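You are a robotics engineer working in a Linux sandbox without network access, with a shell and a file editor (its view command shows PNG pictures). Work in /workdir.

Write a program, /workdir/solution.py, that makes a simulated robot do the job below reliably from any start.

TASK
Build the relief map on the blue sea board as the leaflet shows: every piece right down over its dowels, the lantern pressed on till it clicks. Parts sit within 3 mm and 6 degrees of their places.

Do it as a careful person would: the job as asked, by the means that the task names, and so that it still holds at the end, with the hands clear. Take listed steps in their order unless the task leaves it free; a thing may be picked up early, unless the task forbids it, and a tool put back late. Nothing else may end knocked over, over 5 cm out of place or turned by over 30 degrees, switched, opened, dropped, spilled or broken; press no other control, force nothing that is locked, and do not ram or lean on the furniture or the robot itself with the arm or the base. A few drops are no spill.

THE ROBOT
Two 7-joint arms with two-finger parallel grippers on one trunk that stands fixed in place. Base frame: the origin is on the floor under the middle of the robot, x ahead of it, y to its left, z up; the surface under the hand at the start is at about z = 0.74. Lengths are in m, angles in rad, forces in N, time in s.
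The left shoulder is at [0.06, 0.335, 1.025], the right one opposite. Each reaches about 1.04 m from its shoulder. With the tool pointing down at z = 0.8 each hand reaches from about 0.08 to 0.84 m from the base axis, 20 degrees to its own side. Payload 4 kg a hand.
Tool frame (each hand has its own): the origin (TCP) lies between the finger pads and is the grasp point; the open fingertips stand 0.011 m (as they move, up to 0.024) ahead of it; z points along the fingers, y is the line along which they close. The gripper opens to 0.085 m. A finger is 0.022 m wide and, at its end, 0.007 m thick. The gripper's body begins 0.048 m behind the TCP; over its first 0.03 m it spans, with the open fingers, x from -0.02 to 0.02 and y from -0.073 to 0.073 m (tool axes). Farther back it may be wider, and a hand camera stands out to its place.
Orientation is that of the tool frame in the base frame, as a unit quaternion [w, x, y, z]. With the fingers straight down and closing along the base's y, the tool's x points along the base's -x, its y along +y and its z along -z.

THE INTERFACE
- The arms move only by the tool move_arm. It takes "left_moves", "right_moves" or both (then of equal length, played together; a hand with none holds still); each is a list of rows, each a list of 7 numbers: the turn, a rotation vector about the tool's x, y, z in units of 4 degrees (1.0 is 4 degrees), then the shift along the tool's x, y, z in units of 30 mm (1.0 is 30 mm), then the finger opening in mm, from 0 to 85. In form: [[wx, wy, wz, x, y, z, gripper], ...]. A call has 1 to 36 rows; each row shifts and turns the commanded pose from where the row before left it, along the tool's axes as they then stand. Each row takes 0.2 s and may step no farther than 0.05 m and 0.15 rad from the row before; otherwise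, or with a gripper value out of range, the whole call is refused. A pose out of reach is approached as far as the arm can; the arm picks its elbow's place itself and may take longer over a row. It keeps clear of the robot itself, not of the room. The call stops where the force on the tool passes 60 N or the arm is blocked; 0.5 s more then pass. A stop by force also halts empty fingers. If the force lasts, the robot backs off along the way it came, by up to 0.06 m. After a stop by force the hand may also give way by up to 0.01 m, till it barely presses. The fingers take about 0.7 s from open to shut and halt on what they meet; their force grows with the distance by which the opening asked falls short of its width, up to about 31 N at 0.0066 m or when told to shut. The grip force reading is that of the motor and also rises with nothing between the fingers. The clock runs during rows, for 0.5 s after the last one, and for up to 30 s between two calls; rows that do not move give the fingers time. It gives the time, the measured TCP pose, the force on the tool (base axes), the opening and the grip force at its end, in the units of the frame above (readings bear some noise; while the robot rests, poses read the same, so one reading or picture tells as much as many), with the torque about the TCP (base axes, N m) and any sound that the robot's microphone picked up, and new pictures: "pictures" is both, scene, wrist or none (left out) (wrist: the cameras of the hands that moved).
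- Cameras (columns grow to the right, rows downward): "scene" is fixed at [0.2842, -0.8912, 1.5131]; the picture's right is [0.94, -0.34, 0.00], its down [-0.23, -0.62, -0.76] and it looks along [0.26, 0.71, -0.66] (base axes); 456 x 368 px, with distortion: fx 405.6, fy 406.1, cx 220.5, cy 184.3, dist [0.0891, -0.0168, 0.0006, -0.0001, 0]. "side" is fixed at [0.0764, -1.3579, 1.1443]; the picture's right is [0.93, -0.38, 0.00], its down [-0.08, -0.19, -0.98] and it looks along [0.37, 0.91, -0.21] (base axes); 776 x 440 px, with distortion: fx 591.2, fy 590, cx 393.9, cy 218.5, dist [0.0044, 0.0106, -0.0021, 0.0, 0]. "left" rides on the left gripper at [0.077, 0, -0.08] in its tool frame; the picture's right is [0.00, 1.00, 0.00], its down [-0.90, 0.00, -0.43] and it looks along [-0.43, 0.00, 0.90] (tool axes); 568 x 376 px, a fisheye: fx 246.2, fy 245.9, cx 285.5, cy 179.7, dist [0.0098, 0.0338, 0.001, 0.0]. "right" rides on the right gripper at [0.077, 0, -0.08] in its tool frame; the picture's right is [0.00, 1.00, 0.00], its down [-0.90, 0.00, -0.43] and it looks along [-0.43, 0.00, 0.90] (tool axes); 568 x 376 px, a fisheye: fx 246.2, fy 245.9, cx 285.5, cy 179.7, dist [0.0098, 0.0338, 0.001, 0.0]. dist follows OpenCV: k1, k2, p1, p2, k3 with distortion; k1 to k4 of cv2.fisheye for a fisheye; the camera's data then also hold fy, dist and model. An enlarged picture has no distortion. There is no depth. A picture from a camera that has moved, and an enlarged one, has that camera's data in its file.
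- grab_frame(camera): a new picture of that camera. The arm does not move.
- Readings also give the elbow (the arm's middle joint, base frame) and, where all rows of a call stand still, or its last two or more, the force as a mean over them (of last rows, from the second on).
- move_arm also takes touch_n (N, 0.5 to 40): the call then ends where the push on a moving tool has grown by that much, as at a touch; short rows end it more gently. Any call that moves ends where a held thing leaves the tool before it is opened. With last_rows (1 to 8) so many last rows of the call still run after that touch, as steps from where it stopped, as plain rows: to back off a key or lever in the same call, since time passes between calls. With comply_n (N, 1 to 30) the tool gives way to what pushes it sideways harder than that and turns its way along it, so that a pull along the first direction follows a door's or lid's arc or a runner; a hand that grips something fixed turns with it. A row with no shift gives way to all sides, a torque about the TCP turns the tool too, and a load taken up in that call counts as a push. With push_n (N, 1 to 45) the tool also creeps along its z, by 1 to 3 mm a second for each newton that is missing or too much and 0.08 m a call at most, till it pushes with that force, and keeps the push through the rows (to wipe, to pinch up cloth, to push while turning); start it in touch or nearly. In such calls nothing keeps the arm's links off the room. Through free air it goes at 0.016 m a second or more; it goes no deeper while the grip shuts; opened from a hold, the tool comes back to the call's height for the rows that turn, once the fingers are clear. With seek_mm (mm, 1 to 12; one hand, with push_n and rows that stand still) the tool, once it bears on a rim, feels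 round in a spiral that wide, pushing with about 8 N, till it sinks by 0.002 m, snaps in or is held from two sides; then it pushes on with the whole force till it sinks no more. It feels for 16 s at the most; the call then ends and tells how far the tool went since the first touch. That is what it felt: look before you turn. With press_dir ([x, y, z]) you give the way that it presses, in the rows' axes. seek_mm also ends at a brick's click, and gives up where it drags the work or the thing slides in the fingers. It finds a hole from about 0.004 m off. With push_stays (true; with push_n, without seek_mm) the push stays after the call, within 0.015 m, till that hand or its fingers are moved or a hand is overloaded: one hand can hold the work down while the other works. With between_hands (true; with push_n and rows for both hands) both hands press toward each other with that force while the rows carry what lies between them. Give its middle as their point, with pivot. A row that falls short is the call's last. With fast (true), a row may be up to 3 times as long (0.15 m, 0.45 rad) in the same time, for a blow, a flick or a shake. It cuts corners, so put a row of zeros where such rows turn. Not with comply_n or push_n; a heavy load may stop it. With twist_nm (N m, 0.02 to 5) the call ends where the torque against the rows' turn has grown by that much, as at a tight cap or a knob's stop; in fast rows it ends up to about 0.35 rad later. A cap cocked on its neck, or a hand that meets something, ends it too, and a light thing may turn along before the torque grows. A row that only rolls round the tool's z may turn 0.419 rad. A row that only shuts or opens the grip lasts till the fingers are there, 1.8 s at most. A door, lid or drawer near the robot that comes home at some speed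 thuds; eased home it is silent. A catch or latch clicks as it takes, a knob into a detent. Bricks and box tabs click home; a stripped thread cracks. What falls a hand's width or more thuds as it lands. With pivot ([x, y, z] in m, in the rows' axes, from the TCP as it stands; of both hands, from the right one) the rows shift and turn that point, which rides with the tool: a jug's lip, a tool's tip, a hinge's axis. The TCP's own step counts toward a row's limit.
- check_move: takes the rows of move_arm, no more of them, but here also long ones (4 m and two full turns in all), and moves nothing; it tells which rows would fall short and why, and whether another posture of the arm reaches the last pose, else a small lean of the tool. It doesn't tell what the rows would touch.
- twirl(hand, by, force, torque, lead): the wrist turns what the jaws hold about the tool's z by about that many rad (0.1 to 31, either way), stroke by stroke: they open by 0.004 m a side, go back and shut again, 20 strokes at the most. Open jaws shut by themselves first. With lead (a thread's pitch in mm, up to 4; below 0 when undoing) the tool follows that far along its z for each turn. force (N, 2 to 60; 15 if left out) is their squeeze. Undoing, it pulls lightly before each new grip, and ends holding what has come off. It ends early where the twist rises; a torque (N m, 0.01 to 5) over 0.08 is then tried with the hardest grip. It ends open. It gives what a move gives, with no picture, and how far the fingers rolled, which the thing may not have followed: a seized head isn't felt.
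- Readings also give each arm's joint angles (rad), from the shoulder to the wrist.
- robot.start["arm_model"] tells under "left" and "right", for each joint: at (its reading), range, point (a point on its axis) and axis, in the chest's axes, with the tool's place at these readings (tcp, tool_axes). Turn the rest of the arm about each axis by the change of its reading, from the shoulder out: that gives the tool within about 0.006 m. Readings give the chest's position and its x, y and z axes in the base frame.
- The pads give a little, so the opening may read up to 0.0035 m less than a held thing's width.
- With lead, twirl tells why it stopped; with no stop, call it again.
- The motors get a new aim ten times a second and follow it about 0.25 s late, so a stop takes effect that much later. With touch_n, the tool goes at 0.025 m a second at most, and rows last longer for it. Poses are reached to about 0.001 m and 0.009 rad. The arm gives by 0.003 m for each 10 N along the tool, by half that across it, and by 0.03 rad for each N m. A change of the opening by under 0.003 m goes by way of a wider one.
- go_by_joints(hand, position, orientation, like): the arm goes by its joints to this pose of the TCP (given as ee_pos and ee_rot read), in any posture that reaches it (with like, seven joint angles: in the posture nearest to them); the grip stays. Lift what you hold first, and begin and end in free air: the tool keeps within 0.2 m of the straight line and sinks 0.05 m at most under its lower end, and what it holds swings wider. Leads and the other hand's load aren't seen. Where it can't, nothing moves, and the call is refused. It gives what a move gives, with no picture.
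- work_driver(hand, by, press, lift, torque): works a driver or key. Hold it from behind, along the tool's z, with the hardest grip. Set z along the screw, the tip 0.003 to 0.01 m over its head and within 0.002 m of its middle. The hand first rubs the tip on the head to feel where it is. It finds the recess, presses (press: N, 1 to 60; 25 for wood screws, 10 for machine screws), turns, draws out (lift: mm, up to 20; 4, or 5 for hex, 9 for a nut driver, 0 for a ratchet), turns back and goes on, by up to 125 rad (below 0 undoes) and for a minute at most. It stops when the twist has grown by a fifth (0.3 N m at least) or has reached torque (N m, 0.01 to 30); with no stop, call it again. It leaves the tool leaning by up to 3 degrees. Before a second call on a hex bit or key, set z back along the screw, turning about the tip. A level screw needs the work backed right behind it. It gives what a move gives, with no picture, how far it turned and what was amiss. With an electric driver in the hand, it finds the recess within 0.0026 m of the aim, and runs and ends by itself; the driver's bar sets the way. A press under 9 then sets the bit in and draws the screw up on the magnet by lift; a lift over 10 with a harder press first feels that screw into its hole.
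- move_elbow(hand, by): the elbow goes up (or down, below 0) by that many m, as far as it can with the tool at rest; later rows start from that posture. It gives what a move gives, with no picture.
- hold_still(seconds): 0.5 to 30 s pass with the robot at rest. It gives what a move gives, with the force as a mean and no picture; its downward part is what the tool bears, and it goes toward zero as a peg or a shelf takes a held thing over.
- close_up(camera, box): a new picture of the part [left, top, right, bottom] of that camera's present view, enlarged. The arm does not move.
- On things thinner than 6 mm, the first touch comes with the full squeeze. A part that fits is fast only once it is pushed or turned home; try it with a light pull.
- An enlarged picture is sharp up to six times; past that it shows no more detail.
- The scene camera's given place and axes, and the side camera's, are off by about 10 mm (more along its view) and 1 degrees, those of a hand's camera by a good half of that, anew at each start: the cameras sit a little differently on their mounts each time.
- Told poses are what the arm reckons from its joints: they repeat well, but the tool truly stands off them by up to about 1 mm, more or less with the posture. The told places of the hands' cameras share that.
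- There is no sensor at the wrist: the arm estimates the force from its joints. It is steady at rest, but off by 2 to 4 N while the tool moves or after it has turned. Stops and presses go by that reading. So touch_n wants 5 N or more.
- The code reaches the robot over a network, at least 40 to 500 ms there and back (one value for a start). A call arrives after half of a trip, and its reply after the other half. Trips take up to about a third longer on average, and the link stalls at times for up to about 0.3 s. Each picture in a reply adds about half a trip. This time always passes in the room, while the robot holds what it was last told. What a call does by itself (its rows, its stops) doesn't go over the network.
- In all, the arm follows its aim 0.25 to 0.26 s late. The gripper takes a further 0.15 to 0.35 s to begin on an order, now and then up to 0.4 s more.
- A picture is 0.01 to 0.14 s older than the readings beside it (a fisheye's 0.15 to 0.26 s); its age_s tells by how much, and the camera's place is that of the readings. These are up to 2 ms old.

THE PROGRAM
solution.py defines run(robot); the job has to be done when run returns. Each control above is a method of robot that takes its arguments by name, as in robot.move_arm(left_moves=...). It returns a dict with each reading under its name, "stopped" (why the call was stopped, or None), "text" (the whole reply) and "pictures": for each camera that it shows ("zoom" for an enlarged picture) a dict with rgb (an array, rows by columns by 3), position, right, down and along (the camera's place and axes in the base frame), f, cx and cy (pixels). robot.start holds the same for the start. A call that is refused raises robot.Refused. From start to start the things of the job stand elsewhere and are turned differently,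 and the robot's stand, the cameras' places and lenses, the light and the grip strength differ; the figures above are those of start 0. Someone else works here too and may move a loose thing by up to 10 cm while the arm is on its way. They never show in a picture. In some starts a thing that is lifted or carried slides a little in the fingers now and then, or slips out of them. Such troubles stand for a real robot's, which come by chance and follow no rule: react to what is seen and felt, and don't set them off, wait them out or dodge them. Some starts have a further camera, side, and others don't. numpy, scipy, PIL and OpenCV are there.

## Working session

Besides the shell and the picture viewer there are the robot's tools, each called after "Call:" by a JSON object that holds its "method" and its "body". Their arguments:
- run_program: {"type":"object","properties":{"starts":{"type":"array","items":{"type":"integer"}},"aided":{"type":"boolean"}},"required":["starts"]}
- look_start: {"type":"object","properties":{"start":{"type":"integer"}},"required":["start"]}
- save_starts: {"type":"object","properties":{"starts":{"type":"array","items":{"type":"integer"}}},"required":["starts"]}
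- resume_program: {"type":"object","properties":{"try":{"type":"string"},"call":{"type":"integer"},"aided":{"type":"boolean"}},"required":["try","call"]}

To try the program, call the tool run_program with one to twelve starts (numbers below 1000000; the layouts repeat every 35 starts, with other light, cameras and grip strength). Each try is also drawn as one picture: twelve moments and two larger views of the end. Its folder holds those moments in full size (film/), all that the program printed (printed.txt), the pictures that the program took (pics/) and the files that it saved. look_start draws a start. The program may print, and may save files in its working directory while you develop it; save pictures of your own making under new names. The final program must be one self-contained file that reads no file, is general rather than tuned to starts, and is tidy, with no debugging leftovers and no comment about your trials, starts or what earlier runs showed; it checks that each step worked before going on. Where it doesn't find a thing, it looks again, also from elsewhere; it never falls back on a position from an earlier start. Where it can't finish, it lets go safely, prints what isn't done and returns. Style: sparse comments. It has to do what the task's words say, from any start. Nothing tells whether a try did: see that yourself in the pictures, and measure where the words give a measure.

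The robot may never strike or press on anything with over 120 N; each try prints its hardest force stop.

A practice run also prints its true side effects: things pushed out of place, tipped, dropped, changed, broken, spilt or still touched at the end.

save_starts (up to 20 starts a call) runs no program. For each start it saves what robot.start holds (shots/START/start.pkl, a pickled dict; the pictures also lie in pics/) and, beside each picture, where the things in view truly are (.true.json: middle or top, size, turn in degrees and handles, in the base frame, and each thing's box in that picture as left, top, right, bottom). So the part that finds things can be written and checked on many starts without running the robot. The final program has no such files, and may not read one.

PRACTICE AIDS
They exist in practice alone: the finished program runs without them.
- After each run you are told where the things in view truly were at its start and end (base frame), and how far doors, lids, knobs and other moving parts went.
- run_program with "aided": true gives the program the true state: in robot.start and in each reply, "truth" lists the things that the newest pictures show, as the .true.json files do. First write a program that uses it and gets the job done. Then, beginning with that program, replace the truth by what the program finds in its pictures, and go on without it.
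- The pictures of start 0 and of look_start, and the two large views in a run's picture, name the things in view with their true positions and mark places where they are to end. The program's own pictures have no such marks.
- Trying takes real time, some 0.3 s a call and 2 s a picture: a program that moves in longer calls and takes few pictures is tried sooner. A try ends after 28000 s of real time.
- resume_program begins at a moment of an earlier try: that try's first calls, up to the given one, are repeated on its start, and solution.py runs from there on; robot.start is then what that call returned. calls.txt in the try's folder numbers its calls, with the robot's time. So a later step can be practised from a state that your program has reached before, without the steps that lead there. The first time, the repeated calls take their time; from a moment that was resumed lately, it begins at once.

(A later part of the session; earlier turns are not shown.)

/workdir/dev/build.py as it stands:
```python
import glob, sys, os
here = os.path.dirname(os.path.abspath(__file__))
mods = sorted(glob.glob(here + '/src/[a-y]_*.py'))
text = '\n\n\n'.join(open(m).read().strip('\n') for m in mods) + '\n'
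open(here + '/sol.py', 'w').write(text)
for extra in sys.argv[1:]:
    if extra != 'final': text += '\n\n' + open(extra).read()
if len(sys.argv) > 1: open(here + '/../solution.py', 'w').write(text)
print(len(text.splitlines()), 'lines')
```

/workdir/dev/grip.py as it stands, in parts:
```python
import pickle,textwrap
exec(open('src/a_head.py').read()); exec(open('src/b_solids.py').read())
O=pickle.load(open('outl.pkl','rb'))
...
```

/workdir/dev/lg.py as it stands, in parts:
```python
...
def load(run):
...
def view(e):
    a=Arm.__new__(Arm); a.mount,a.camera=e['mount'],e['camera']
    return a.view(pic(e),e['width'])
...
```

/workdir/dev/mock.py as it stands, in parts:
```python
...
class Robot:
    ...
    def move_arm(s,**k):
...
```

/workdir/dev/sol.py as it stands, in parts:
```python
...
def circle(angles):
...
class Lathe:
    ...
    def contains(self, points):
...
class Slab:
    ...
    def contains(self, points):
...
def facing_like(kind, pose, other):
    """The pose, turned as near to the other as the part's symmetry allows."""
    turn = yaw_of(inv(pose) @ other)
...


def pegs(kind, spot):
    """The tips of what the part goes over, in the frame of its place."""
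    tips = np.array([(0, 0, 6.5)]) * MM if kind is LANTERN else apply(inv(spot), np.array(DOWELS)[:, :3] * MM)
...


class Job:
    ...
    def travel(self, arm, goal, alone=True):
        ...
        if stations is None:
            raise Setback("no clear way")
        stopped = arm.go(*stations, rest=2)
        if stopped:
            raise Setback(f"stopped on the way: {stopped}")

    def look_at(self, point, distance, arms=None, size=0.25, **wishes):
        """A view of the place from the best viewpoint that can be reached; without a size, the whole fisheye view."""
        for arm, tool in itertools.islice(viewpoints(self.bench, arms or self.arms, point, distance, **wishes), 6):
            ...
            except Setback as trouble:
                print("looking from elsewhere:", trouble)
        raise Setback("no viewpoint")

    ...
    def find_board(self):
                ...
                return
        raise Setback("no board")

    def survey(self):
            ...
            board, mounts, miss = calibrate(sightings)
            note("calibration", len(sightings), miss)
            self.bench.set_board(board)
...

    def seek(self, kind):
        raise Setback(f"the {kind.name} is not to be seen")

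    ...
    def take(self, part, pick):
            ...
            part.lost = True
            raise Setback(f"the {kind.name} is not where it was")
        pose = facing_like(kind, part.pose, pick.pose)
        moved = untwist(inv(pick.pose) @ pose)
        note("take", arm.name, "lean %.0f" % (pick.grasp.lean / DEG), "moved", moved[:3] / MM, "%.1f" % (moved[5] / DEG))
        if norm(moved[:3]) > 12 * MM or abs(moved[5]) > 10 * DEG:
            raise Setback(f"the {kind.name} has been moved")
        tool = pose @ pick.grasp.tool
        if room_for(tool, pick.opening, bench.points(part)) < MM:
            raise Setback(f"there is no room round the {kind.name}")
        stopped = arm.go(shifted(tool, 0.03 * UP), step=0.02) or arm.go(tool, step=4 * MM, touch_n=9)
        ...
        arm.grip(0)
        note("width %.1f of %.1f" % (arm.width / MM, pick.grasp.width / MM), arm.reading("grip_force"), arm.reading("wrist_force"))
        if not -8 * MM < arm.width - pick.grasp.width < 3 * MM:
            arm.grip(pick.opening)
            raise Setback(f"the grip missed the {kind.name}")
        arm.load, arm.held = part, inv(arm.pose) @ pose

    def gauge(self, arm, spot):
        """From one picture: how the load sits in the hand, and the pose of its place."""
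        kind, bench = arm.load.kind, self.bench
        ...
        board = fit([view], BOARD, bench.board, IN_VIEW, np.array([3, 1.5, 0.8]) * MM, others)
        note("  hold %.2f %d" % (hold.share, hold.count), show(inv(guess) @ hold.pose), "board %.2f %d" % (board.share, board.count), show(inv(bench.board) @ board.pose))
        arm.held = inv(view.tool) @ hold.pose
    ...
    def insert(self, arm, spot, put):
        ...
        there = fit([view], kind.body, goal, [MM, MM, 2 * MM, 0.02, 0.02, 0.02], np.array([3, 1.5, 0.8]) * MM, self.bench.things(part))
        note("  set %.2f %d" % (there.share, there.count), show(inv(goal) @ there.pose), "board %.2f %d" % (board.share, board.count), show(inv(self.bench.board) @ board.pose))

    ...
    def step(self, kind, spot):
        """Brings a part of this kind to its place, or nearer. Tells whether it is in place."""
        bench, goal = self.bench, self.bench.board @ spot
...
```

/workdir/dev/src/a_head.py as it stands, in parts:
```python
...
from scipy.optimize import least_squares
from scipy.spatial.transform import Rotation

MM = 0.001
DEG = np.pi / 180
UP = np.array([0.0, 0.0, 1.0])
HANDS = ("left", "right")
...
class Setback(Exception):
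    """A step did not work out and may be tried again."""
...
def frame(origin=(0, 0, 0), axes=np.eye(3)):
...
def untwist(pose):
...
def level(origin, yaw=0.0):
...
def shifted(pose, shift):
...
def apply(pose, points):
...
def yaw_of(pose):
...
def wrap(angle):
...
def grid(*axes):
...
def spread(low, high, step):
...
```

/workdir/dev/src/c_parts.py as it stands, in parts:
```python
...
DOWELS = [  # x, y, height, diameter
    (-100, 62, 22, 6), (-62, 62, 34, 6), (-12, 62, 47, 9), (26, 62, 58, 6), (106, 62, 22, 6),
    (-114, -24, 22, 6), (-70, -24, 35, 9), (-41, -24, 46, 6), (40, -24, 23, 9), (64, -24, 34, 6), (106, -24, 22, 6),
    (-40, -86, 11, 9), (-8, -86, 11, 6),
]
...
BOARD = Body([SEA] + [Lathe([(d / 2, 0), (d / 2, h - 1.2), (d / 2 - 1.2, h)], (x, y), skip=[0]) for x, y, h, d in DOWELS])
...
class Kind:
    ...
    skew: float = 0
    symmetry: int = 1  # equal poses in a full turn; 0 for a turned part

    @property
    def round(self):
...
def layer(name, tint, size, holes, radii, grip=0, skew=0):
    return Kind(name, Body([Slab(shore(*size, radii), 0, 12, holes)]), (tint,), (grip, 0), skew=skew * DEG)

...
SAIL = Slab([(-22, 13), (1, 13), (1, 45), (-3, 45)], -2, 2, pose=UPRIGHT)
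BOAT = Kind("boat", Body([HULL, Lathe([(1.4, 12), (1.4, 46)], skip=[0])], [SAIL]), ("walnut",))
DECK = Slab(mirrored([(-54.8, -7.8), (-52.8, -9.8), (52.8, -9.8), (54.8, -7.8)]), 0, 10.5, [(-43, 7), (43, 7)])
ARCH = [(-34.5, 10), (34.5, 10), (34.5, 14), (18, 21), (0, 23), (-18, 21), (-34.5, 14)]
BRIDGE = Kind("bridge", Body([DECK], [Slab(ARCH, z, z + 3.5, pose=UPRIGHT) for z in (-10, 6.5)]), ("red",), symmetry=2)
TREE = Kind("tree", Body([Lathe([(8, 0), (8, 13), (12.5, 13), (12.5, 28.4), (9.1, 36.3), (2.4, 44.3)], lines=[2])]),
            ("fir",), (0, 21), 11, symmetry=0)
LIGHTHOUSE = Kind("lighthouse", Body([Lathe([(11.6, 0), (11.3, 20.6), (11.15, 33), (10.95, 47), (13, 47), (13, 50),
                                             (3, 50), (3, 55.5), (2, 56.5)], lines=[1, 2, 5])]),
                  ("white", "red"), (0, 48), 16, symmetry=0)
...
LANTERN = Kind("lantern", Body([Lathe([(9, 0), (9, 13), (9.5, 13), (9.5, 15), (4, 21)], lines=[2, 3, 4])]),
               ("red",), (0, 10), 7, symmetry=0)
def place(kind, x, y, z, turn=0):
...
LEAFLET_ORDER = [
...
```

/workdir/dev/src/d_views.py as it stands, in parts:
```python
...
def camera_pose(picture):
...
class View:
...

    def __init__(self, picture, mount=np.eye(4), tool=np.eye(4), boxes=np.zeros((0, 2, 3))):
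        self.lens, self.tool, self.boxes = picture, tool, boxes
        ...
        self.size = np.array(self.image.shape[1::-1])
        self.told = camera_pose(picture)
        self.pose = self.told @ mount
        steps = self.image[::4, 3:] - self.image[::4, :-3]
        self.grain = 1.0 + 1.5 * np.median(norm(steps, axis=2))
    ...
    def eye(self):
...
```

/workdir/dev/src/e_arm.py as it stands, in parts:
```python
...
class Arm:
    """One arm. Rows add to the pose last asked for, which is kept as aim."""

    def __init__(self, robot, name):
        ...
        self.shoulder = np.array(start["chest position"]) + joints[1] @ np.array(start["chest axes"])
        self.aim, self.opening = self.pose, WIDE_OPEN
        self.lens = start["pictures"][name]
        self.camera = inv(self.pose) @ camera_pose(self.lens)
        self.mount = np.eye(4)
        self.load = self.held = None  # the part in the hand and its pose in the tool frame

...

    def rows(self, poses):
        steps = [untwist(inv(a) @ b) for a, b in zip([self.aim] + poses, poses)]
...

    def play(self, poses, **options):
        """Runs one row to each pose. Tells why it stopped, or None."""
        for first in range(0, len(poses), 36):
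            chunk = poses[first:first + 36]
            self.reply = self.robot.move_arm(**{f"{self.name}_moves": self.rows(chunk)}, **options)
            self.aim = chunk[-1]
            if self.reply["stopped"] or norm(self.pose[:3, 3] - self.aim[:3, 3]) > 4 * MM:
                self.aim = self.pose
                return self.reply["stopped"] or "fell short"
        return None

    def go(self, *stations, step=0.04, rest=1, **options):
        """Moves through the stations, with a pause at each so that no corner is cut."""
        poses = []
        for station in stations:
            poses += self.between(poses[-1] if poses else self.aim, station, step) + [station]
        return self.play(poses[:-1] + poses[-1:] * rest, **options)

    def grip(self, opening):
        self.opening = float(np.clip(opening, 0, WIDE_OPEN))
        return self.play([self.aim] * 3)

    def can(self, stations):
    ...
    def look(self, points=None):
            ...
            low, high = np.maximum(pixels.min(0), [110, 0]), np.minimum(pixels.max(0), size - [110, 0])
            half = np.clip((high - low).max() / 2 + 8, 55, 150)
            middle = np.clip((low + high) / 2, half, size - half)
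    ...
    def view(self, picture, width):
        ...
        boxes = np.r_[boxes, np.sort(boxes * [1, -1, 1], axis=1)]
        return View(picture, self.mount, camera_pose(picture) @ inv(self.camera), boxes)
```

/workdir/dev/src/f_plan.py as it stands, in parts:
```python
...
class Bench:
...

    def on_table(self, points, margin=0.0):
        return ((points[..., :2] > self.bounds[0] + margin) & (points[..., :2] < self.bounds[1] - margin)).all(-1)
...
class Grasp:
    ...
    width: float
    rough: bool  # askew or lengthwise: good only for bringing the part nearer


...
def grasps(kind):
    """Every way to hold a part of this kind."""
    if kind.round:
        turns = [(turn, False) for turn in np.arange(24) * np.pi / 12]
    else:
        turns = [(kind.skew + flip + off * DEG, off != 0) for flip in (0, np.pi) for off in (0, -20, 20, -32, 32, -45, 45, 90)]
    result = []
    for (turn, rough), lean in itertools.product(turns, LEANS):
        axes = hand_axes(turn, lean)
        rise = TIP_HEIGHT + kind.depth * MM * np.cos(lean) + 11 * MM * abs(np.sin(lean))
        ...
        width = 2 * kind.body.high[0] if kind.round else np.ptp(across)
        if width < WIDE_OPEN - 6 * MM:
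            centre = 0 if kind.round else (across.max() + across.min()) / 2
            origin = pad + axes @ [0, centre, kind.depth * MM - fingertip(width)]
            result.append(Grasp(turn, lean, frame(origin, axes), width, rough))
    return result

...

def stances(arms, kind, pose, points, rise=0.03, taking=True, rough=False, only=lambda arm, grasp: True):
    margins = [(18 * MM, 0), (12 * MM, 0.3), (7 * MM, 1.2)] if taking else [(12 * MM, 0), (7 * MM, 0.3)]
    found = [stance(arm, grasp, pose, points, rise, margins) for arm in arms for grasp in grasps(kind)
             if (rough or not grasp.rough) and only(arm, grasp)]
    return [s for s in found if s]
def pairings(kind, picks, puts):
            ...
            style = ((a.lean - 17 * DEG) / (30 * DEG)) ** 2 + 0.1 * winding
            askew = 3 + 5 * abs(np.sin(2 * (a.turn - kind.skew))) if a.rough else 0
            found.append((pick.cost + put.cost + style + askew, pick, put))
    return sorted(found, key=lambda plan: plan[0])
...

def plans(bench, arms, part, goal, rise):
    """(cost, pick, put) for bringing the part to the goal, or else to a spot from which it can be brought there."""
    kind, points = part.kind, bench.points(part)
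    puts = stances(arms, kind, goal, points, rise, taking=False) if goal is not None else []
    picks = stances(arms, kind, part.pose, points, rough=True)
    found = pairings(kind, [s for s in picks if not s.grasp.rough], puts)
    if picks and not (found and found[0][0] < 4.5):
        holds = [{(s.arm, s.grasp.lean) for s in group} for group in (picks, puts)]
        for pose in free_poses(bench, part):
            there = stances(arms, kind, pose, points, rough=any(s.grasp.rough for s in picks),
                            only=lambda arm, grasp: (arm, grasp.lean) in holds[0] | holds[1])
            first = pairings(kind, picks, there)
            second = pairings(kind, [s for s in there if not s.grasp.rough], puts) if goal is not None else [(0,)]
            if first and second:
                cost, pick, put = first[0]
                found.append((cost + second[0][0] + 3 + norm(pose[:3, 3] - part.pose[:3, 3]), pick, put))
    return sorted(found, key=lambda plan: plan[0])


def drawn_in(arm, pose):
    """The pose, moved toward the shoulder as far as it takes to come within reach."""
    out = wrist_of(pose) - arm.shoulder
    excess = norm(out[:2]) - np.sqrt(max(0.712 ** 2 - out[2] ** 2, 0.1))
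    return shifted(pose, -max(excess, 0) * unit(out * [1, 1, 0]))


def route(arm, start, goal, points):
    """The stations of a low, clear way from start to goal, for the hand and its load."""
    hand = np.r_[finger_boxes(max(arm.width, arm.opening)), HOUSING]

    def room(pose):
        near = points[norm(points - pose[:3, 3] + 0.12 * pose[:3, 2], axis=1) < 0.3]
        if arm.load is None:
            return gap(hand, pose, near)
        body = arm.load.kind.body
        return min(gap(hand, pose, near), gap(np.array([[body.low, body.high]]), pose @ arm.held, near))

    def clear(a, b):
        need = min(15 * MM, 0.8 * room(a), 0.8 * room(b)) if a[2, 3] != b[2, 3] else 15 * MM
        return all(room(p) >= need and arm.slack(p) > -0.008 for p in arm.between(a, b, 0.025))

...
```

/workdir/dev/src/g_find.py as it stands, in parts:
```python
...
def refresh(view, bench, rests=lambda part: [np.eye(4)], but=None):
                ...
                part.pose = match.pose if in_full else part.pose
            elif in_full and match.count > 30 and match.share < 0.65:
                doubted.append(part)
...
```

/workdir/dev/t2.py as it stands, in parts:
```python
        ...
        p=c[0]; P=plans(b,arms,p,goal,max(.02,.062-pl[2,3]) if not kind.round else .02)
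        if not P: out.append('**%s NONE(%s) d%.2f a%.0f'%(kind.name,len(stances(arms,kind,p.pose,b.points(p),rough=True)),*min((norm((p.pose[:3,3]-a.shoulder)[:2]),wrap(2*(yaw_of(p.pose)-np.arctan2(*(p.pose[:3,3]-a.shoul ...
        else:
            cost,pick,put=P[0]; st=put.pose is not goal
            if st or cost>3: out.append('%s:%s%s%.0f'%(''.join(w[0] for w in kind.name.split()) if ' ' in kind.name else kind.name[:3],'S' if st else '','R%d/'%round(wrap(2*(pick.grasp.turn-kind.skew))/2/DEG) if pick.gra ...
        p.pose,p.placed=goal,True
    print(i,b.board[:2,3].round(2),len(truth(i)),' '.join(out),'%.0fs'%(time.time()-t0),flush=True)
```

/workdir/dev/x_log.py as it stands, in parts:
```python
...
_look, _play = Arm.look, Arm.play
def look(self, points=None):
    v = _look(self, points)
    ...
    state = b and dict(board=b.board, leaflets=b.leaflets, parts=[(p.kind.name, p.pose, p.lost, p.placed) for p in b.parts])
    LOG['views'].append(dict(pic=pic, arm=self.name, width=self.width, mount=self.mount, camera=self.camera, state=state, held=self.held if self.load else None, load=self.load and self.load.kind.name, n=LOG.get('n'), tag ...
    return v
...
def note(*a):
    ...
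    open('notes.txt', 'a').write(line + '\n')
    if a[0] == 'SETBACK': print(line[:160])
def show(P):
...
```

```bash
cd /workdir/dev; python - <<'E'
p='src/e_arm.py'; s=open(p).read()
s=s.replace('''    """One arm. Rows add to the pose last asked for, which is kept as aim."""
''','')
s=s.replace('''        self.aim, self.opening = self.pose, WIDE_OPEN
''','''        self.opening = WIDE_OPEN
''')
old=s[s.index("    def rows(self"):s.index("    def look(self")]
new='''    def play(self, poses, **options):
        """Runs one row to each pose. Tells why it stopped, or None."""
        steps = [untwist(inv(a) @ b) for a, b in zip([self.pose] + poses, poses)]
        rows = [[float(v) for v in (*s[3:] / (4 * DEG), *s[:3] / (30 * MM), self.opening / MM)] for s in steps]
        for first in range(0, len(rows), 36):
            self.reply = self.robot.move_arm(**{f"{self.name}_moves": rows[first:first + 36]}, **options)
            if self.reply["stopped"]:
                return self.reply["stopped"]
        return "fell short" if norm(self.pose[:3, 3] - poses[-1][:3, 3]) > 7 * MM else None

    def go(self, *stations, step=0.04, rest=2, **options):
        """Moves through the stations, with a pause at each so that no corner is cut."""
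        poses = []
        for station in stations:
            poses += self.between(poses[-1] if poses else self.pose, station, step) + [station]
        return self.play(poses[:-1] + poses[-1:] * rest, **options)

    def grip(self, opening):
        self.opening = float(np.clip(opening, 0, WIDE_OPEN))
        self.play([self.pose] * 2)

'''
s=s.replace(old,new)
s=s.replace('''        return View(picture, self.mount, camera_pose(picture) @ inv(self.camera), boxes)''','''        tool = frame(self.pose[:3, 3], camera_pose(picture)[:3, :3] @ self.camera[:3, :3].T)
        return View(picture, tool @ self.camera, self.mount, tool, boxes)''')
s=s.replace("half = np.clip((high - low).max() / 2 + 8, 55, 150)","half = np.clip((high - low).max() / 2 + 8, 47, 150)")
open(p,'w').write(s)

p='src/d_views.py'; s=open(p).read()
s=s.replace('''    def __init__(self, picture, mount=np.eye(4), tool=np.eye(4), boxes=np.zeros((0, 2, 3))):''','''    def __init__(self, picture, told, mount=np.eye(4), tool=np.eye(4), boxes=np.zeros((0, 2, 3))):''')
s=s.replace('''        self.told = camera_pose(picture)
        self.pose = self.told @ mount
''','''        self.told, self.pose = told, told @ mount
''')
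open(p,'w').write(s)

p='src/g_find.py'; s=open(p).read()
s=s.replace("arm.aim","arm.pose")
s=s.replace("elif in_full and match.count > 30 and match.share < 0.65:","elif in_full and match.count > 30 and match.share < (0.65 if part.kind.flat else 0.45):")
open(p,'w').write(s)

p='src/f_plan.py'; s=open(p).read()
s=s.replace("""    rough: bool  # askew or lengthwise: good only for bringing the part nearer
""","")
s=s.replace('''    if kind.round:
        turns = [(turn, False) for turn in np.arange(24) * np.pi / 12]
    else:
        turns = [(kind.skew + flip + off * DEG, off != 0) for flip in (0, np.pi) for off in (0, -20, 20, -32, 32, -45, 45, 90)]
    result = []
    for (turn, rough), lean in itertools.product(turns, LEANS):
''','''    result = []
    for turn, lean in itertools.product(np.arange(24) * np.pi / 12 if kind.round else (kind.skew, kind.skew + np.pi), LEANS):
''')
s=s.replace('''        if width < WIDE_OPEN - 6 * MM:
            centre = 0 if kind.round else (across.max() + across.min()) / 2
            origin = pad + axes @ [0, centre, kind.depth * MM - fingertip(width)]
            result.append(Grasp(turn, lean, frame(origin, axes), width, rough))
''','''        centre = 0 if kind.round else (across.max() + across.min()) / 2
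        origin = pad + axes @ [0, centre, kind.depth * MM - fingertip(width)]
        result.append(Grasp(turn, lean, frame(origin, axes), width))
''')
s=s.replace("taking=True, rough=False, only","taking=True, only")
s=s.replace('''for grasp in grasps(kind)
             if (rough or not grasp.rough) and only(arm, grasp)]''','''for grasp in grasps(kind) if only(arm, grasp)]''')
s=s.replace('''            askew = 3 + 5 * abs(np.sin(2 * (a.turn - kind.skew))) if a.rough else 0
            found.append((pick.cost + put.cost + style + askew, pick, put))''','''            found.append((pick.cost + put.cost + style, pick, put))''')
old=s[s.index("def plans("):s.index("def drawn_in")]
new='''def plans(bench, arms, part, goal, rise):
    """(cost, pick, put) for bringing the part to the goal, or else to a spot from which it can be brought there."""
    kind, points = part.kind, bench.points(part)
    puts = stances(arms, kind, goal, points, rise, taking=False) if goal is not None else []
    picks = stances(arms, kind, part.pose, points)
    found = pairings(kind, picks, puts)
    if picks and not (found and found[0][0] < 4.5):
        holds = {(s.arm, s.grasp.lean) for s in picks + puts}
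        for pose in free_poses(bench, part):
            there = stances(arms, kind, pose, points, only=lambda arm, grasp: (arm, grasp.lean) in holds)
            first, second = pairings(kind, picks, there), pairings(kind, there, puts) if goal is not None else [(0,)]
            if first and second:
                cost, pick, put = first[0]
                found.append((cost + second[0][0] + 3 + norm(pose[:3, 3] - part.pose[:3, 3]), pick, put))
    return sorted(found, key=lambda plan: plan[0])


def drags(bench, arms, part):
    """(cost, arm, tool pose, shift) for sliding a part under the shut fingertips to where it can be taken."""
    kind, points = part.kind, bench.points(part)
    skin = apply(part.pose, kind.body.skin)
    others = cKDTree(points[points[:, 2] < skin[:, 2].max() + 5 * MM, :2])
    room = min(8 * MM, 0.9 * others.query(skin[:, :2])[0].min())
    tips, found = [apply(part.pose, np.array(tip) * MM) for tip in kind.press], []
    for way, length in itertools.product(circle(np.arange(16) * np.pi / 8), (0.03, 0.06, 0.1)):
        path = spread(0, length, 0.01)[:, None] * way
        if not bench.on_table(skin + path[-1], 0.03).all() or others.query(skin[:, :2] + path[:, None, :2])[0].min() < room:
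            continue
        there = shifted(part.pose, path[-1])
        gain = min([s.cost for s in stances(arms, kind, there, points)], default=20)
        gain += 8 * length + 12 * min(norm(there[:2, 3] - arm.shoulder[:2]) for arm in arms)
        found.append((gain, path))
    for gain, path in sorted(found, key=lambda entry: entry[0]):
        options = []
        for arm, tip, yaw, lean in itertools.product(arms, tips, np.arange(16) * np.pi / 8, LEANS[1:-1]):
            tool = frame(tip, hand_axes(yaw, lean))
            tool[:3, 3] += tool[:3, :3] @ [11 * MM * np.sign(tool[2, 0]) * -(lean != 0), 0, -fingertip(0)]
            slack = min(arm.slack(shifted(tool, shift)) for shift in (0 * UP, 0.03 * UP, path[-1]))
            if slack > 0:
                options.append((abs(lean) + 1.5 * max(0, 1 - slack / 0.04) ** 2, arm, tool))
        for cost, arm, tool in sorted(options, key=lambda entry: entry[0]):
            if room_for(tool, 0, skin[skin[:, 2] > tips[0][2] + 2 * MM]) > 1.5 * MM and all(
                    room_for(shifted(tool, shift), 0, points) > 8 * MM for shift in path):
                yield arm, tool, path[-1]
                break


'''
s=s.replace(old,new).replace('"""(cost, arm, tool pose, shift) for sliding','"""(arm, tool pose, shift) for sliding')
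open(p,'w').write(s)

p='src/a_head.py'; s=open(p).read()
s=s.replace("from scipy.spatial.transform","from scipy.spatial import cKDTree\nfrom scipy.spatial.transform")
open(p,'w').write(s)

p='src/c_parts.py'; s=open(p).read()
s=s.replace("    symmetry: int = 1  # equal poses in a full turn; 0 for a turned part\n","    symmetry: int = 1  # equal poses in a full turn; 0 for a turned part\n    press: tuple = ()  # where fingertips can slide it\n")
s=s.replace("(tint,), (grip, 0), skew=skew * DEG)","(tint,), (grip, 0), skew=skew * DEG, press=[(0, 0, 12)])")
s=s.replace('''[SAIL]), ("walnut",))''','''[SAIL]), ("walnut",), press=[(20, 0, 12)])''')
s=s.replace('''("red",), symmetry=2)''','''("red",),
              symmetry=2, press=[(-48, 0, 10.5), (48, 0, 10.5)])''')
open(p,'w').write(s)
E
cat > src/h_job.py <<'E'
# ---------------------------------------------------------------- the job

HOVER = 55 * MM
IN_HAND = [2 * MM, 1 * MM, 2 * MM, 0.02, 0.05, 0.05]
IN_VIEW = [1 * MM, 1 * MM, 0.2 * MM, 0.001, 0.001, 0.004]
CLOSE = np.array([3, 1.5, 0.8]) * MM


def around(point, size):
    return point + grid(*[(-size, 0, size)] * 2, [0])


def facing_like(kind, pose, other):
    """The pose, turned as near to the other as the part's symmetry allows."""
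    turn = yaw_of(inv(pose) @ other)
    return pose @ level((0, 0, 0), turn if kind.round else turn - wrap(turn * kind.symmetry) / kind.symmetry)


def pegs(kind, spot):
    """The tips of what the part goes over, in the frame of its place."""
    tips = np.array([(0, 0, 6.5)]) * MM if kind is LANTERN else apply(inv(spot), np.array(DOWELS)[:, :3] * MM)
    return tips[kind.body.contains(tips * [1, 1, 0] + MM * UP)]


def downward(arm):
    return [float(v) for v in -arm.pose[2, :3]]


class Job:
    def __init__(self, robot):
        self.robot = robot
        self.arms = [Arm(robot, name) for name in HANDS]
        self.bench = None

    # -- moving about

    def park(self, arm):
        rest = frame((0.36, 0.56 * arm.side, self.bench.table + 0.27), hand_axes(arm.side * 1.6, 0))
        if norm(arm.pose[:3, 3] - rest[:3, 3]) > 0.02:
            self.travel(arm, rest, alone=False)

    def travel(self, arm, goal, alone=True):
        if alone:
            self.park(next(other for other in self.arms if other is not arm))
        stations = route(arm, arm.pose, goal, self.bench.points(arm.load))
        if stations is None:
            raise Setback("no clear way")
        stopped = arm.go(*stations)
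        self.check_load(arm)
        if stopped:
            raise Setback(f"stopped on the way: {stopped}")

    def check_load(self, arm):
        if arm.load and arm.width < arm.gripped - 6 * MM:
            note("DROP", arm.reply["text"], arm.pose)
            self.lose_load(arm)

    def lose_load(self, arm):
        part, arm.load = arm.load, None
        part.pose, part.lost = level((*(arm.pose @ arm.held)[:2, 3], self.bench.table)), True
        raise Setback(f"the {part.kind.name} slipped out")

    def look_at(self, point, distance, arms=None, size=0.25, **wishes):
        """A view of the place from the best viewpoint that can be reached; without a size, the whole fisheye view."""
        for arm, tool in itertools.islice(viewpoints(self.bench, arms or self.arms, point, distance, **wishes), 6):
            try:
                arm.opening = WIDE_OPEN
                self.travel(arm, tool)
                return arm, arm.look(around(point, size) if size else None)
            except Setback as trouble:
                note("SETBACK", "looking from elsewhere:", trouble)
        raise Setback("no viewpoint")

    # -- finding things

    def find_board(self):
        start, height = self.robot.start, 0.76
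        scene = start["pictures"]["scene"]
        views = [arm.view(start["pictures"][arm.name], arm.width) for arm in self.arms] + [View(scene, camera_pose(scene))]
        for view in views:
            middle, match = sight_board(view, height)
            if match:
                self.bench = Bench(level((*match.pose[:2, 3], height), yaw_of(match.pose)))
                return
        raise Setback("no board")

    def survey(self):
        sightings, leaflets = [], []
        for arm in self.arms:
            for wind, lean in ((0.3, 0), (1.8, 10), (4.4, 10), (3.2, 30)):
                _, view = self.look_at(self.bench.board[:3, 3], 0.27, [arm], 0.17, wind=wind, lean=lean * DEG)
                match = sight_board(view, self.bench.board[2, 3])[1]
                if match:
                    sightings.append((arm, view.told, inv(view.pose) @ match.pose))
            board, mounts, miss = calibrate(sightings)
            note("calibration", len(sightings), miss, board[:3, 3] / MM)
            self.bench.set_board(board)
            for other, mount in mounts.items():
                other.mount = mount
            if not leaflets or leaflets[0].share < 0.7:
                _, view = self.look_at(apply(board, np.array([0, 0.13, 0.03])), 0.32, [arm], None, wind=3.2, lean=50 * DEG)
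                leaflets.append(sight_leaflet(view, board))
                note("leaflet", show(inv(board) @ leaflets[-1].pose), leaflets[-1].share, leaflets[-1].count)
                self.bench.leaflets = [max(leaflets, key=lambda match: match.share).pose]
            for spot in self.bench.spots(arm.side):
                self.inspect(spot, 0.42, [arm])
        note("missing", [p.kind.name for p in self.bench.parts if p.lost])

    def inspect(self, point, distance, arms=None, size=0.25, **wishes):
        """Looks over a stretch of the table, and closer at whatever there could be a missing part."""
        arm, view = self.look_at(point, distance, arms, size, **wishes)
        riddles, tried = refresh(view, self.bench)[1], []
        for tint, middle, length, _ in riddles:
            wanted = any(part.lost and tint in part.kind.tints for part in self.bench.parts)
            if wanted and length > 14 * MM and len(tried) < 3 and all(norm(middle - other) > 0.04 for other in tried):
                tried.append(middle)
                seen = refresh(arm.look(around(middle, 0.03 + 0.6 * length)), self.bench)[0]
                note("riddle", tint, middle, round(length / MM), [p.kind.name for p in seen])

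    def seek(self, part, slant=0.0):
        """Looks for a missing part: first where it was, then all over the table."""
        if part.pose is not None:
            self.inspect(np.r_[part.pose[:2, 3], self.bench.table], 0.3, size=0.17, slant=slant)
        for spot in self.bench.spots(1) + self.bench.spots(-1):
            if part.lost:
                self.inspect(spot, 0.36, slant=slant + 20 * DEG)

    # -- handling

    def approach(self, arm, part, tool, opening):
        """Brings the hand over a pose at the part and looks again. Gives that pose, moved as the part has."""
        kind, before = part.kind, part.pose
        arm.opening = opening
        self.travel(arm, drawn_in(arm, shifted(tool, HOVER * UP)))
        view = arm.look(np.r_[apply(part.pose, kind.body.skin), around(part.middle, 0.04)])
        if part not in refresh(view, self.bench)[0]:
            part.lost = True
            raise Setback(f"the {kind.name} is not where it was")
        part.pose = facing_like(kind, part.pose, before)
        moved = untwist(inv(before) @ part.pose)
        note("take", arm.name, "lean %.0f" % (np.arcsin(-tool[2, 0]) / DEG), "moved", show(inv(before) @ part.pose))
        if norm(moved[:3]) > 12 * MM or abs(moved[5]) > 10 * DEG:
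            raise Setback(f"the {kind.name} has been moved")
        return part.pose @ inv(before) @ tool

    def take(self, part, pick):
        arm, kind = pick.arm, part.kind
        tool = self.approach(arm, part, pick.tool, pick.opening)
        if room_for(tool, pick.opening, self.bench.points(part)) < MM:
            raise Setback(f"there is no room round the {kind.name}")
        way = arm.between(arm.pose, shifted(tool, 0.03 * UP), 0.01) + arm.between(shifted(tool, 0.03 * UP), tool, 4 * MM)
        stopped = arm.play(way + [tool], touch_n=9)
        if not stopped:
            arm.grip(0)
        note("width %.1f of %.1f" % (arm.width / MM, pick.grasp.width / MM), show(inv(tool) @ arm.pose), arm.reading("wrist_force"), stopped)
        if stopped or not -5 * MM < arm.width - pick.grasp.width < 3 * MM:
            self.release(arm, pick.opening)
            part.lost = True
            raise Setback(f"the grip missed the {kind.name}")
        arm.load, arm.held, arm.gripped = part, inv(arm.pose) @ part.pose, arm.width

    def drag(self, part):
        for arm, tool, shift in drags(self.bench, self.arms, part):
            tool = self.approach(arm, part, tool, 0.04)
            arm.grip(0)
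            arm.go(shifted(tool, 0.02 * UP), shifted(tool, 4 * MM * UP), step=0.015, rest=1)
            arm.go(shifted(tool, -3 * MM * UP), step=1 * MM, touch_n=5)
            note("drag", shift, show(inv(tool) @ arm.pose), arm.reading("wrist_force"))
            start = arm.pose
            stopped = arm.play([start] * 3 + arm.between(start, shifted(start, shift), 6 * MM), push_n=8, press_dir=downward(arm))
            note("dragged", stopped, arm.pose[:3, 3] - start[:3, 3], arm.reading("wrist_force"))
            before = part.pose
            part.pose = shifted(part.pose, shift)
            self.release(arm, 0)
            part.lost = True
            self.seek(part)
            note("drag result", part.lost, (part.pose - before)[:3, 3] / MM, show(inv(before) @ part.pose))
            return
        raise Setback(f"there is no way to take the {part.kind.name}")

    def gauge(self, arm, spot):
        """From one picture: how the load sits in the hand, and the pose of its place."""
        kind, bench = arm.load.kind, self.bench
        guess = arm.pose @ arm.held
        view = arm.look(np.r_[apply(guess, kind.body.skin), around((bench.board @ spot)[:3, 3], 0.06)])
        hold = fit([view], kind.body, guess, IN_HAND, np.array([4, 2, 1, 0.6]) * MM, pivot=view.tool)
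        others = [(p.kind.body, p.pose) for p in bench.parts if p.placed] + [(kind.body, hold.pose)]
        board = fit([view], BOARD, bench.board, IN_VIEW, CLOSE, others)
        note("  hold %.2f %d" % (hold.share, hold.count), show(inv(guess) @ hold.pose), "board %.2f %d" % (board.share, board.count), show(inv(bench.board) @ board.pose))
        arm.held = inv(arm.pose) @ hold.pose
        goal = board.pose @ spot
        if kind is LANTERN:
            under = next(p for p in bench.parts if p.kind is LIGHTHOUSE)
            match = fit([view], LIGHTHOUSE.body, board.pose @ inv(bench.board) @ under.pose, IN_VIEW, CLOSE,
                        bench.things(under)[:-1] + [(kind.body, hold.pose)])
            note("  lighthouse %.2f %d" % (match.share, match.count), (match.pose[:3, 3] - goal[:3, 3]) / MM)
            if match.share > 0.6:
                goal[:2, 3] = match.pose[:2, 3]
        return facing_like(kind, goal, hold.pose)

    def insert(self, arm, spot, put):
        part, kind = arm.load, arm.load.kind
        tips = pegs(kind, spot)
        height = tips[:, 2].max() + 5 * MM
        self.travel(arm, shifted(facing_like(kind, put.pose, put.tool @ arm.held), height * UP) @ inv(arm.held))
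        for attempt in range(5):
            goal = self.gauge(arm, spot)
            off = inv(goal) @ arm.pose @ arm.held
            if attempt:
                height = apply(off, tips * [1, 1, 0])[:, 2].max() + 0.5 * MM
            seat = goal @ inv(arm.held)
            top = shifted(seat, height * UP)
            way = arm.between(arm.pose, top, 2 * MM) + [top] + arm.between(top, shifted(seat, -1 * MM * UP), 2.2 * MM)
            stopped = arm.play(way + way[-1:], touch_n=8)
            self.check_load(arm)
            left = (arm.pose @ arm.held)[2, 3] - goal[2, 3]
            note("  off", show(off), "down", stopped and stopped[:18], show(inv(goal) @ arm.pose @ arm.held), arm.reading("wrist_force"))
            if left < 1.8 * MM or kind is LANTERN and left < 4.5 * MM:
                break
            arm.go(shifted(arm.pose, 3 * MM * UP))
        else:
            note("SETBACK", "not seated")
        if kind is LANTERN:
            note(arm.reply["text"].split("\n")[20:])
            arm.play([arm.pose] * 10, push_n=20, press_dir=downward(arm))
            note(arm.reply["text"].split("\n")[20:], list(arm.reply), show(inv(goal) @ arm.pose @ arm.held), arm.reading("wrist_force"))
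            arm.go(shifted(arm.pose, 4 * MM * UP))
        part.pose, part.placed = facing_like(kind, self.bench.board @ spot, goal), True
        self.release(arm, put.opening)
        view = arm.look(np.r_[apply(part.pose, kind.body.skin), around(part.middle, 0.06)])
        others = [(p.kind.body, p.pose) for p in self.bench.parts if p.placed]
        board = fit([view], BOARD, self.bench.board, IN_VIEW, CLOSE, others)
        goal = facing_like(kind, board.pose @ spot, part.pose)
        there = fit([view], kind.body, goal, [MM, MM, 2 * MM, 0.02, 0.02, 0.02], CLOSE, self.bench.things(part))
        note("  set %.2f %d" % (there.share, there.count), show(inv(goal) @ there.pose), "board %.2f %d" % (board.share, board.count), show(inv(self.bench.board) @ board.pose))

    def release(self, arm, opening):
        arm.grip(opening)
        arm.load = None
        arm.go(shifted(arm.pose, 0.03 * UP), drawn_in(arm, shifted(arm.pose, HOVER * UP)), step=0.015)

    def put_down(self, arm, put):
        part = arm.load
        pose = facing_like(part.kind, put.pose, put.tool @ arm.held)
        seat = pose @ inv(arm.held)
        self.travel(arm, shifted(seat, 0.02 * UP))
        arm.go(shifted(seat, -1.5 * MM * UP), step=2 * MM, touch_n=6)
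        self.check_load(arm)
        note("put down", pose[:3, 3], show(inv(seat) @ arm.pose))
        part.pose = pose
        self.release(arm, put.opening)

    def step(self, kind, spot):
        """Brings a part of this kind to its place, or nearer. Tells whether it is in place."""
        bench, goal = self.bench, self.bench.board @ spot
        wanted = [p for p in bench.parts if p.kind is kind and not p.placed]
        for part in wanted:
            if part.lost:
                self.seek(part)
        loose = [p for p in wanted if not p.lost]
        if not loose:
            raise Setback(f"the {kind.name} is not to be seen")
        rise = max(pegs(kind, spot)[:, 2].max() + 5 * MM, 0.03)
        found = [(*plan, part) for part in loose for plan in plans(bench, self.arms, part, goal, rise)[:1]]
        if not found:
            self.drag(loose[0])
            return False
        cost, pick, put, part = min(found, key=lambda plan: plan[0])
        note("plan %.1f" % cost, "direct" if put.pose is goal else "staged")
        self.take(part, pick)
        if put.pose is not goal:
            self.put_down(pick.arm, put)
            return False
        self.insert(pick.arm, spot, put)
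        return True
E
python - <<'E'
p='src/f_plan.py'; s=open(p).read()
s=s.replace('''    def on_table(self''','''    def spots(self, side):
        """Places from over which one half of the table can be seen."""
        return [np.array([x, self.board[1, 3] + side * y, self.table]) for x, y in ((0.76, 0.39), (0.46, 0.39), (0.42, 0.06))]

    def on_table(self''')
open(p,'w').write(s)
p='src/e_arm.py'; s=open(p).read()
s=s.replace("self.load = self.held = None  # the part in the hand and its pose in the tool frame","self.load = self.held = self.gripped = None  # the part in the hand, its pose in the tool frame, its width")
open(p,'w').write(s)
p='x_log.py'; s=open(p).read()
s=s.replace("width=self.width,","width=self.width, tool=self.pose,").replace("if a[0] == 'SETBACK': print(line[:160])","if a[0] in ('SETBACK', 'END'): print(line[:110])")
open(p,'w').write(s)
p='lg.py'; s=open(p).read()
s=s.replace("a.mount,a.camera=e['mount'],e['camera']","a.mount,a.camera=e['mount'],e['camera']; t=e['tool'] if 'tool' in e else camera_pose(e['pic'])@inv(a.camera); a.name='x'; a.reply={'x_ee_pos':t[:3,3],'x_ee_rot':np.roll(Rotation.from_matrix(t[:3,:3]).as_quat(),1)}")
open(p,'w').write(s)
p='t2.py'; s=open(p).read()
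a=s.index("        if not P: out"); b=s.index("        p.pose,p.placed=goal,True")
s=s[:a]+'''        if not P:
            D=next(drags(b,arms,p),None); out.append('**%s %s'%(kind.name,D and '%s lean%.0f %s'%(D[0].name[0],np.arcsin(-D[1][2,0])/DEG,D[2][:2].round(2))))
            if D:
                p.pose=shifted(p.pose,D[2]); P=plans(b,arms,p,goal,max(.02,.062-pl[2,3])); out.append('->%s'%(P and '%.1f'%P[0][0]))
        else:
            cost,pick,put=P[0]; st=put.pose is not goal
            if st or cost>3: out.append('%s:%s%.0f'%(''.join(w[0] for w in kind.name.split()) if ' ' in kind.name else kind.name[:3],'S' if st else '',cost))
'''+s[b:]
open(p,'w').write(s)
E
cat > x1.py <<'E'
def run(robot):
    count_calls(robot)
    job = LOG['job'] = Job(robot)
    try:
        job.find_board(); job.survey()
        for kind, spot in LEAFLET_ORDER:
            note('==', kind.name)
            for attempt in range(5):
                try:
                    if job.step(kind, spot): break
                except Setback as trouble:
                    note('SETBACK', trouble)
                    if any(a.load for a in job.arms) or 'not to be seen' in str(trouble): return
            else: return
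        for arm in job.arms: job.park(arm)
        note('END')
    finally:
        dump()
E
python build.py x_log.py x1.py; (python t2.py 0 18 > /tmp/a.txt &  python t2.py 18 35 > /tmp/b.txt; wait); cat /tmp/a.txt /tmp/b.txt
```

```text
1430 linesTraceback (most recent call last):
  File "/workdir/dev/t2.py", line 29, in <module>
    D=next(drags(b,arms,p),None); out.append('**%s %s'%(kind.name,D and '%s lean%.0f %s'%(D[0].name[0],np.arcsin(-D[1][2,0])/DEG,D[2][:2].round(2))))
  File "/workdir/dev/sol.py", line 847, in drags
    tool[:3, 3] += tool[:3, :3] @ [11 * MM * np.sign(tool[2, 0]) * -(lean != 0), 0, -fingertip(0)]
                                                                   ^^^^^^^^^^^^
TypeError: The numpy boolean negative, the `-` operator, is not supported, use the `~` operator or the logical_not function instead.
Traceback (most recent call last):
  File "/workdir/dev/t2.py", line 29, in <module>
    D=next(drags(b,arms,p),None); out.append('**%s %s'%(kind.name,D and '%s lean%.0f %s'%(D[0].name[0],np.arcsin(-D[1][2,0])/DEG,D[2][:2].round(2))))
  File "/workdir/dev/sol.py", line 847, in drags
    tool[:3, 3] += tool[:3, :3] @ [11 * MM * np.sign(tool[2, 0]) * -(lean != 0), 0, -fingertip(0)]
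                                                                   ^^^^^^^^^^^^
TypeError: The numpy boolean negative, the `-` operator, is not supported, use the `~` operator or the logical_not function instead.
```

```bash
cd /workdir/dev; sed -i 's/\[11 \* MM \* np.sign(tool\[2, 0\]) \* -(lean != 0), 0/[11 * MM * np.sign(lean), 0/' src/f_plan.py; sed -i 's/np.arcsin(-tool\[2, 0\])/np.arcsin(tool[2, 0])/' src/h_job.py; sed -i 's/np.arcsin(-D/np.arcsin(D/' t2.py; python build.py x_log.py x1.py; (python t2.py 0 18 > /tmp/a.txt &  python t2.py 18 35 > /tmp/b.txt; wait); cat /tmp/a.txt /tmp/b.txt | grep '\*\*'
```

```text
1430 lines
0 [ 0.61 -0.03] 16 **rock r lean40 [-0.04 -0.04] ->0.0 lg:S3 7s
2 [0.66 0.02] 16 **long hill l lean30 [-0.1  0. ] ->3.5 4s
6 [0.61 0.16] 16 **short hill r lean30 [-0.09 -0.04] ->3.3 7s
8 [0.61 0.13] 16 **long hill l lean30 [-0.09 -0.04] ->0.2 4s
9 [0.62 0.02] 16 **rock r lean20 [-0.1  0. ] ->0.0 lh:S5 tre:S4 4s
12 [0.62 0.07] 16 **rock r lean30 [-0.09 -0.04] ->0.7 4s
13 [ 0.67 -0.04] 16 **rock r lean30 [-0.09  0.04] ->0.3 lh:S4 4s
14 [ 0.67 -0.04] 16 **short grass r lean30 [-0.09  0.04] ->[] lh:S3 sno:S3 4s
15 [0.67 0.01] 16 sg:S3 **long hill l lean30 [-0.1  0. ] ->3.7 4s
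16 [0.62 0.13] 16 **long hill l lean30 [-0.1  0. ] ->0.9 3s
17 [0.61 0.02] 16 **snow None tre:S4 4s
18 [0.61 0.17] 16 sh:S5 **long hill l lean20 [-0.09 -0.04] ->0.1 **bridge r lean30 [-0.09 -0.04] ->[] 4s
19 [0.66 0.12] 16 **rock r lean40 [-0.07 -0.07] ->5.4 **long hill l lean30 [-0.1  0. ] ->[] 4s
24 [0.67 0.12] 16 sb:S4 **bridge r lean40 [-0.03  0.  ] ->[] 4s
26 [ 0.67 -0.03] 16 **long grass l lean30 [-0.1  0. ] ->0.4 lh:S3 bri:S4 5s
28 [0.63 0.06] 16 **rock r lean40 [-0.09 -0.04] ->[] 3s
31 [0.61 0.07] 16 sh:S4 **long hill l lean10 [-0.09 -0.04] ->0.0 4s
32 [0.61 0.02] 16 **long hill l lean40 [-0.1  0. ] ->1.4 5s
```

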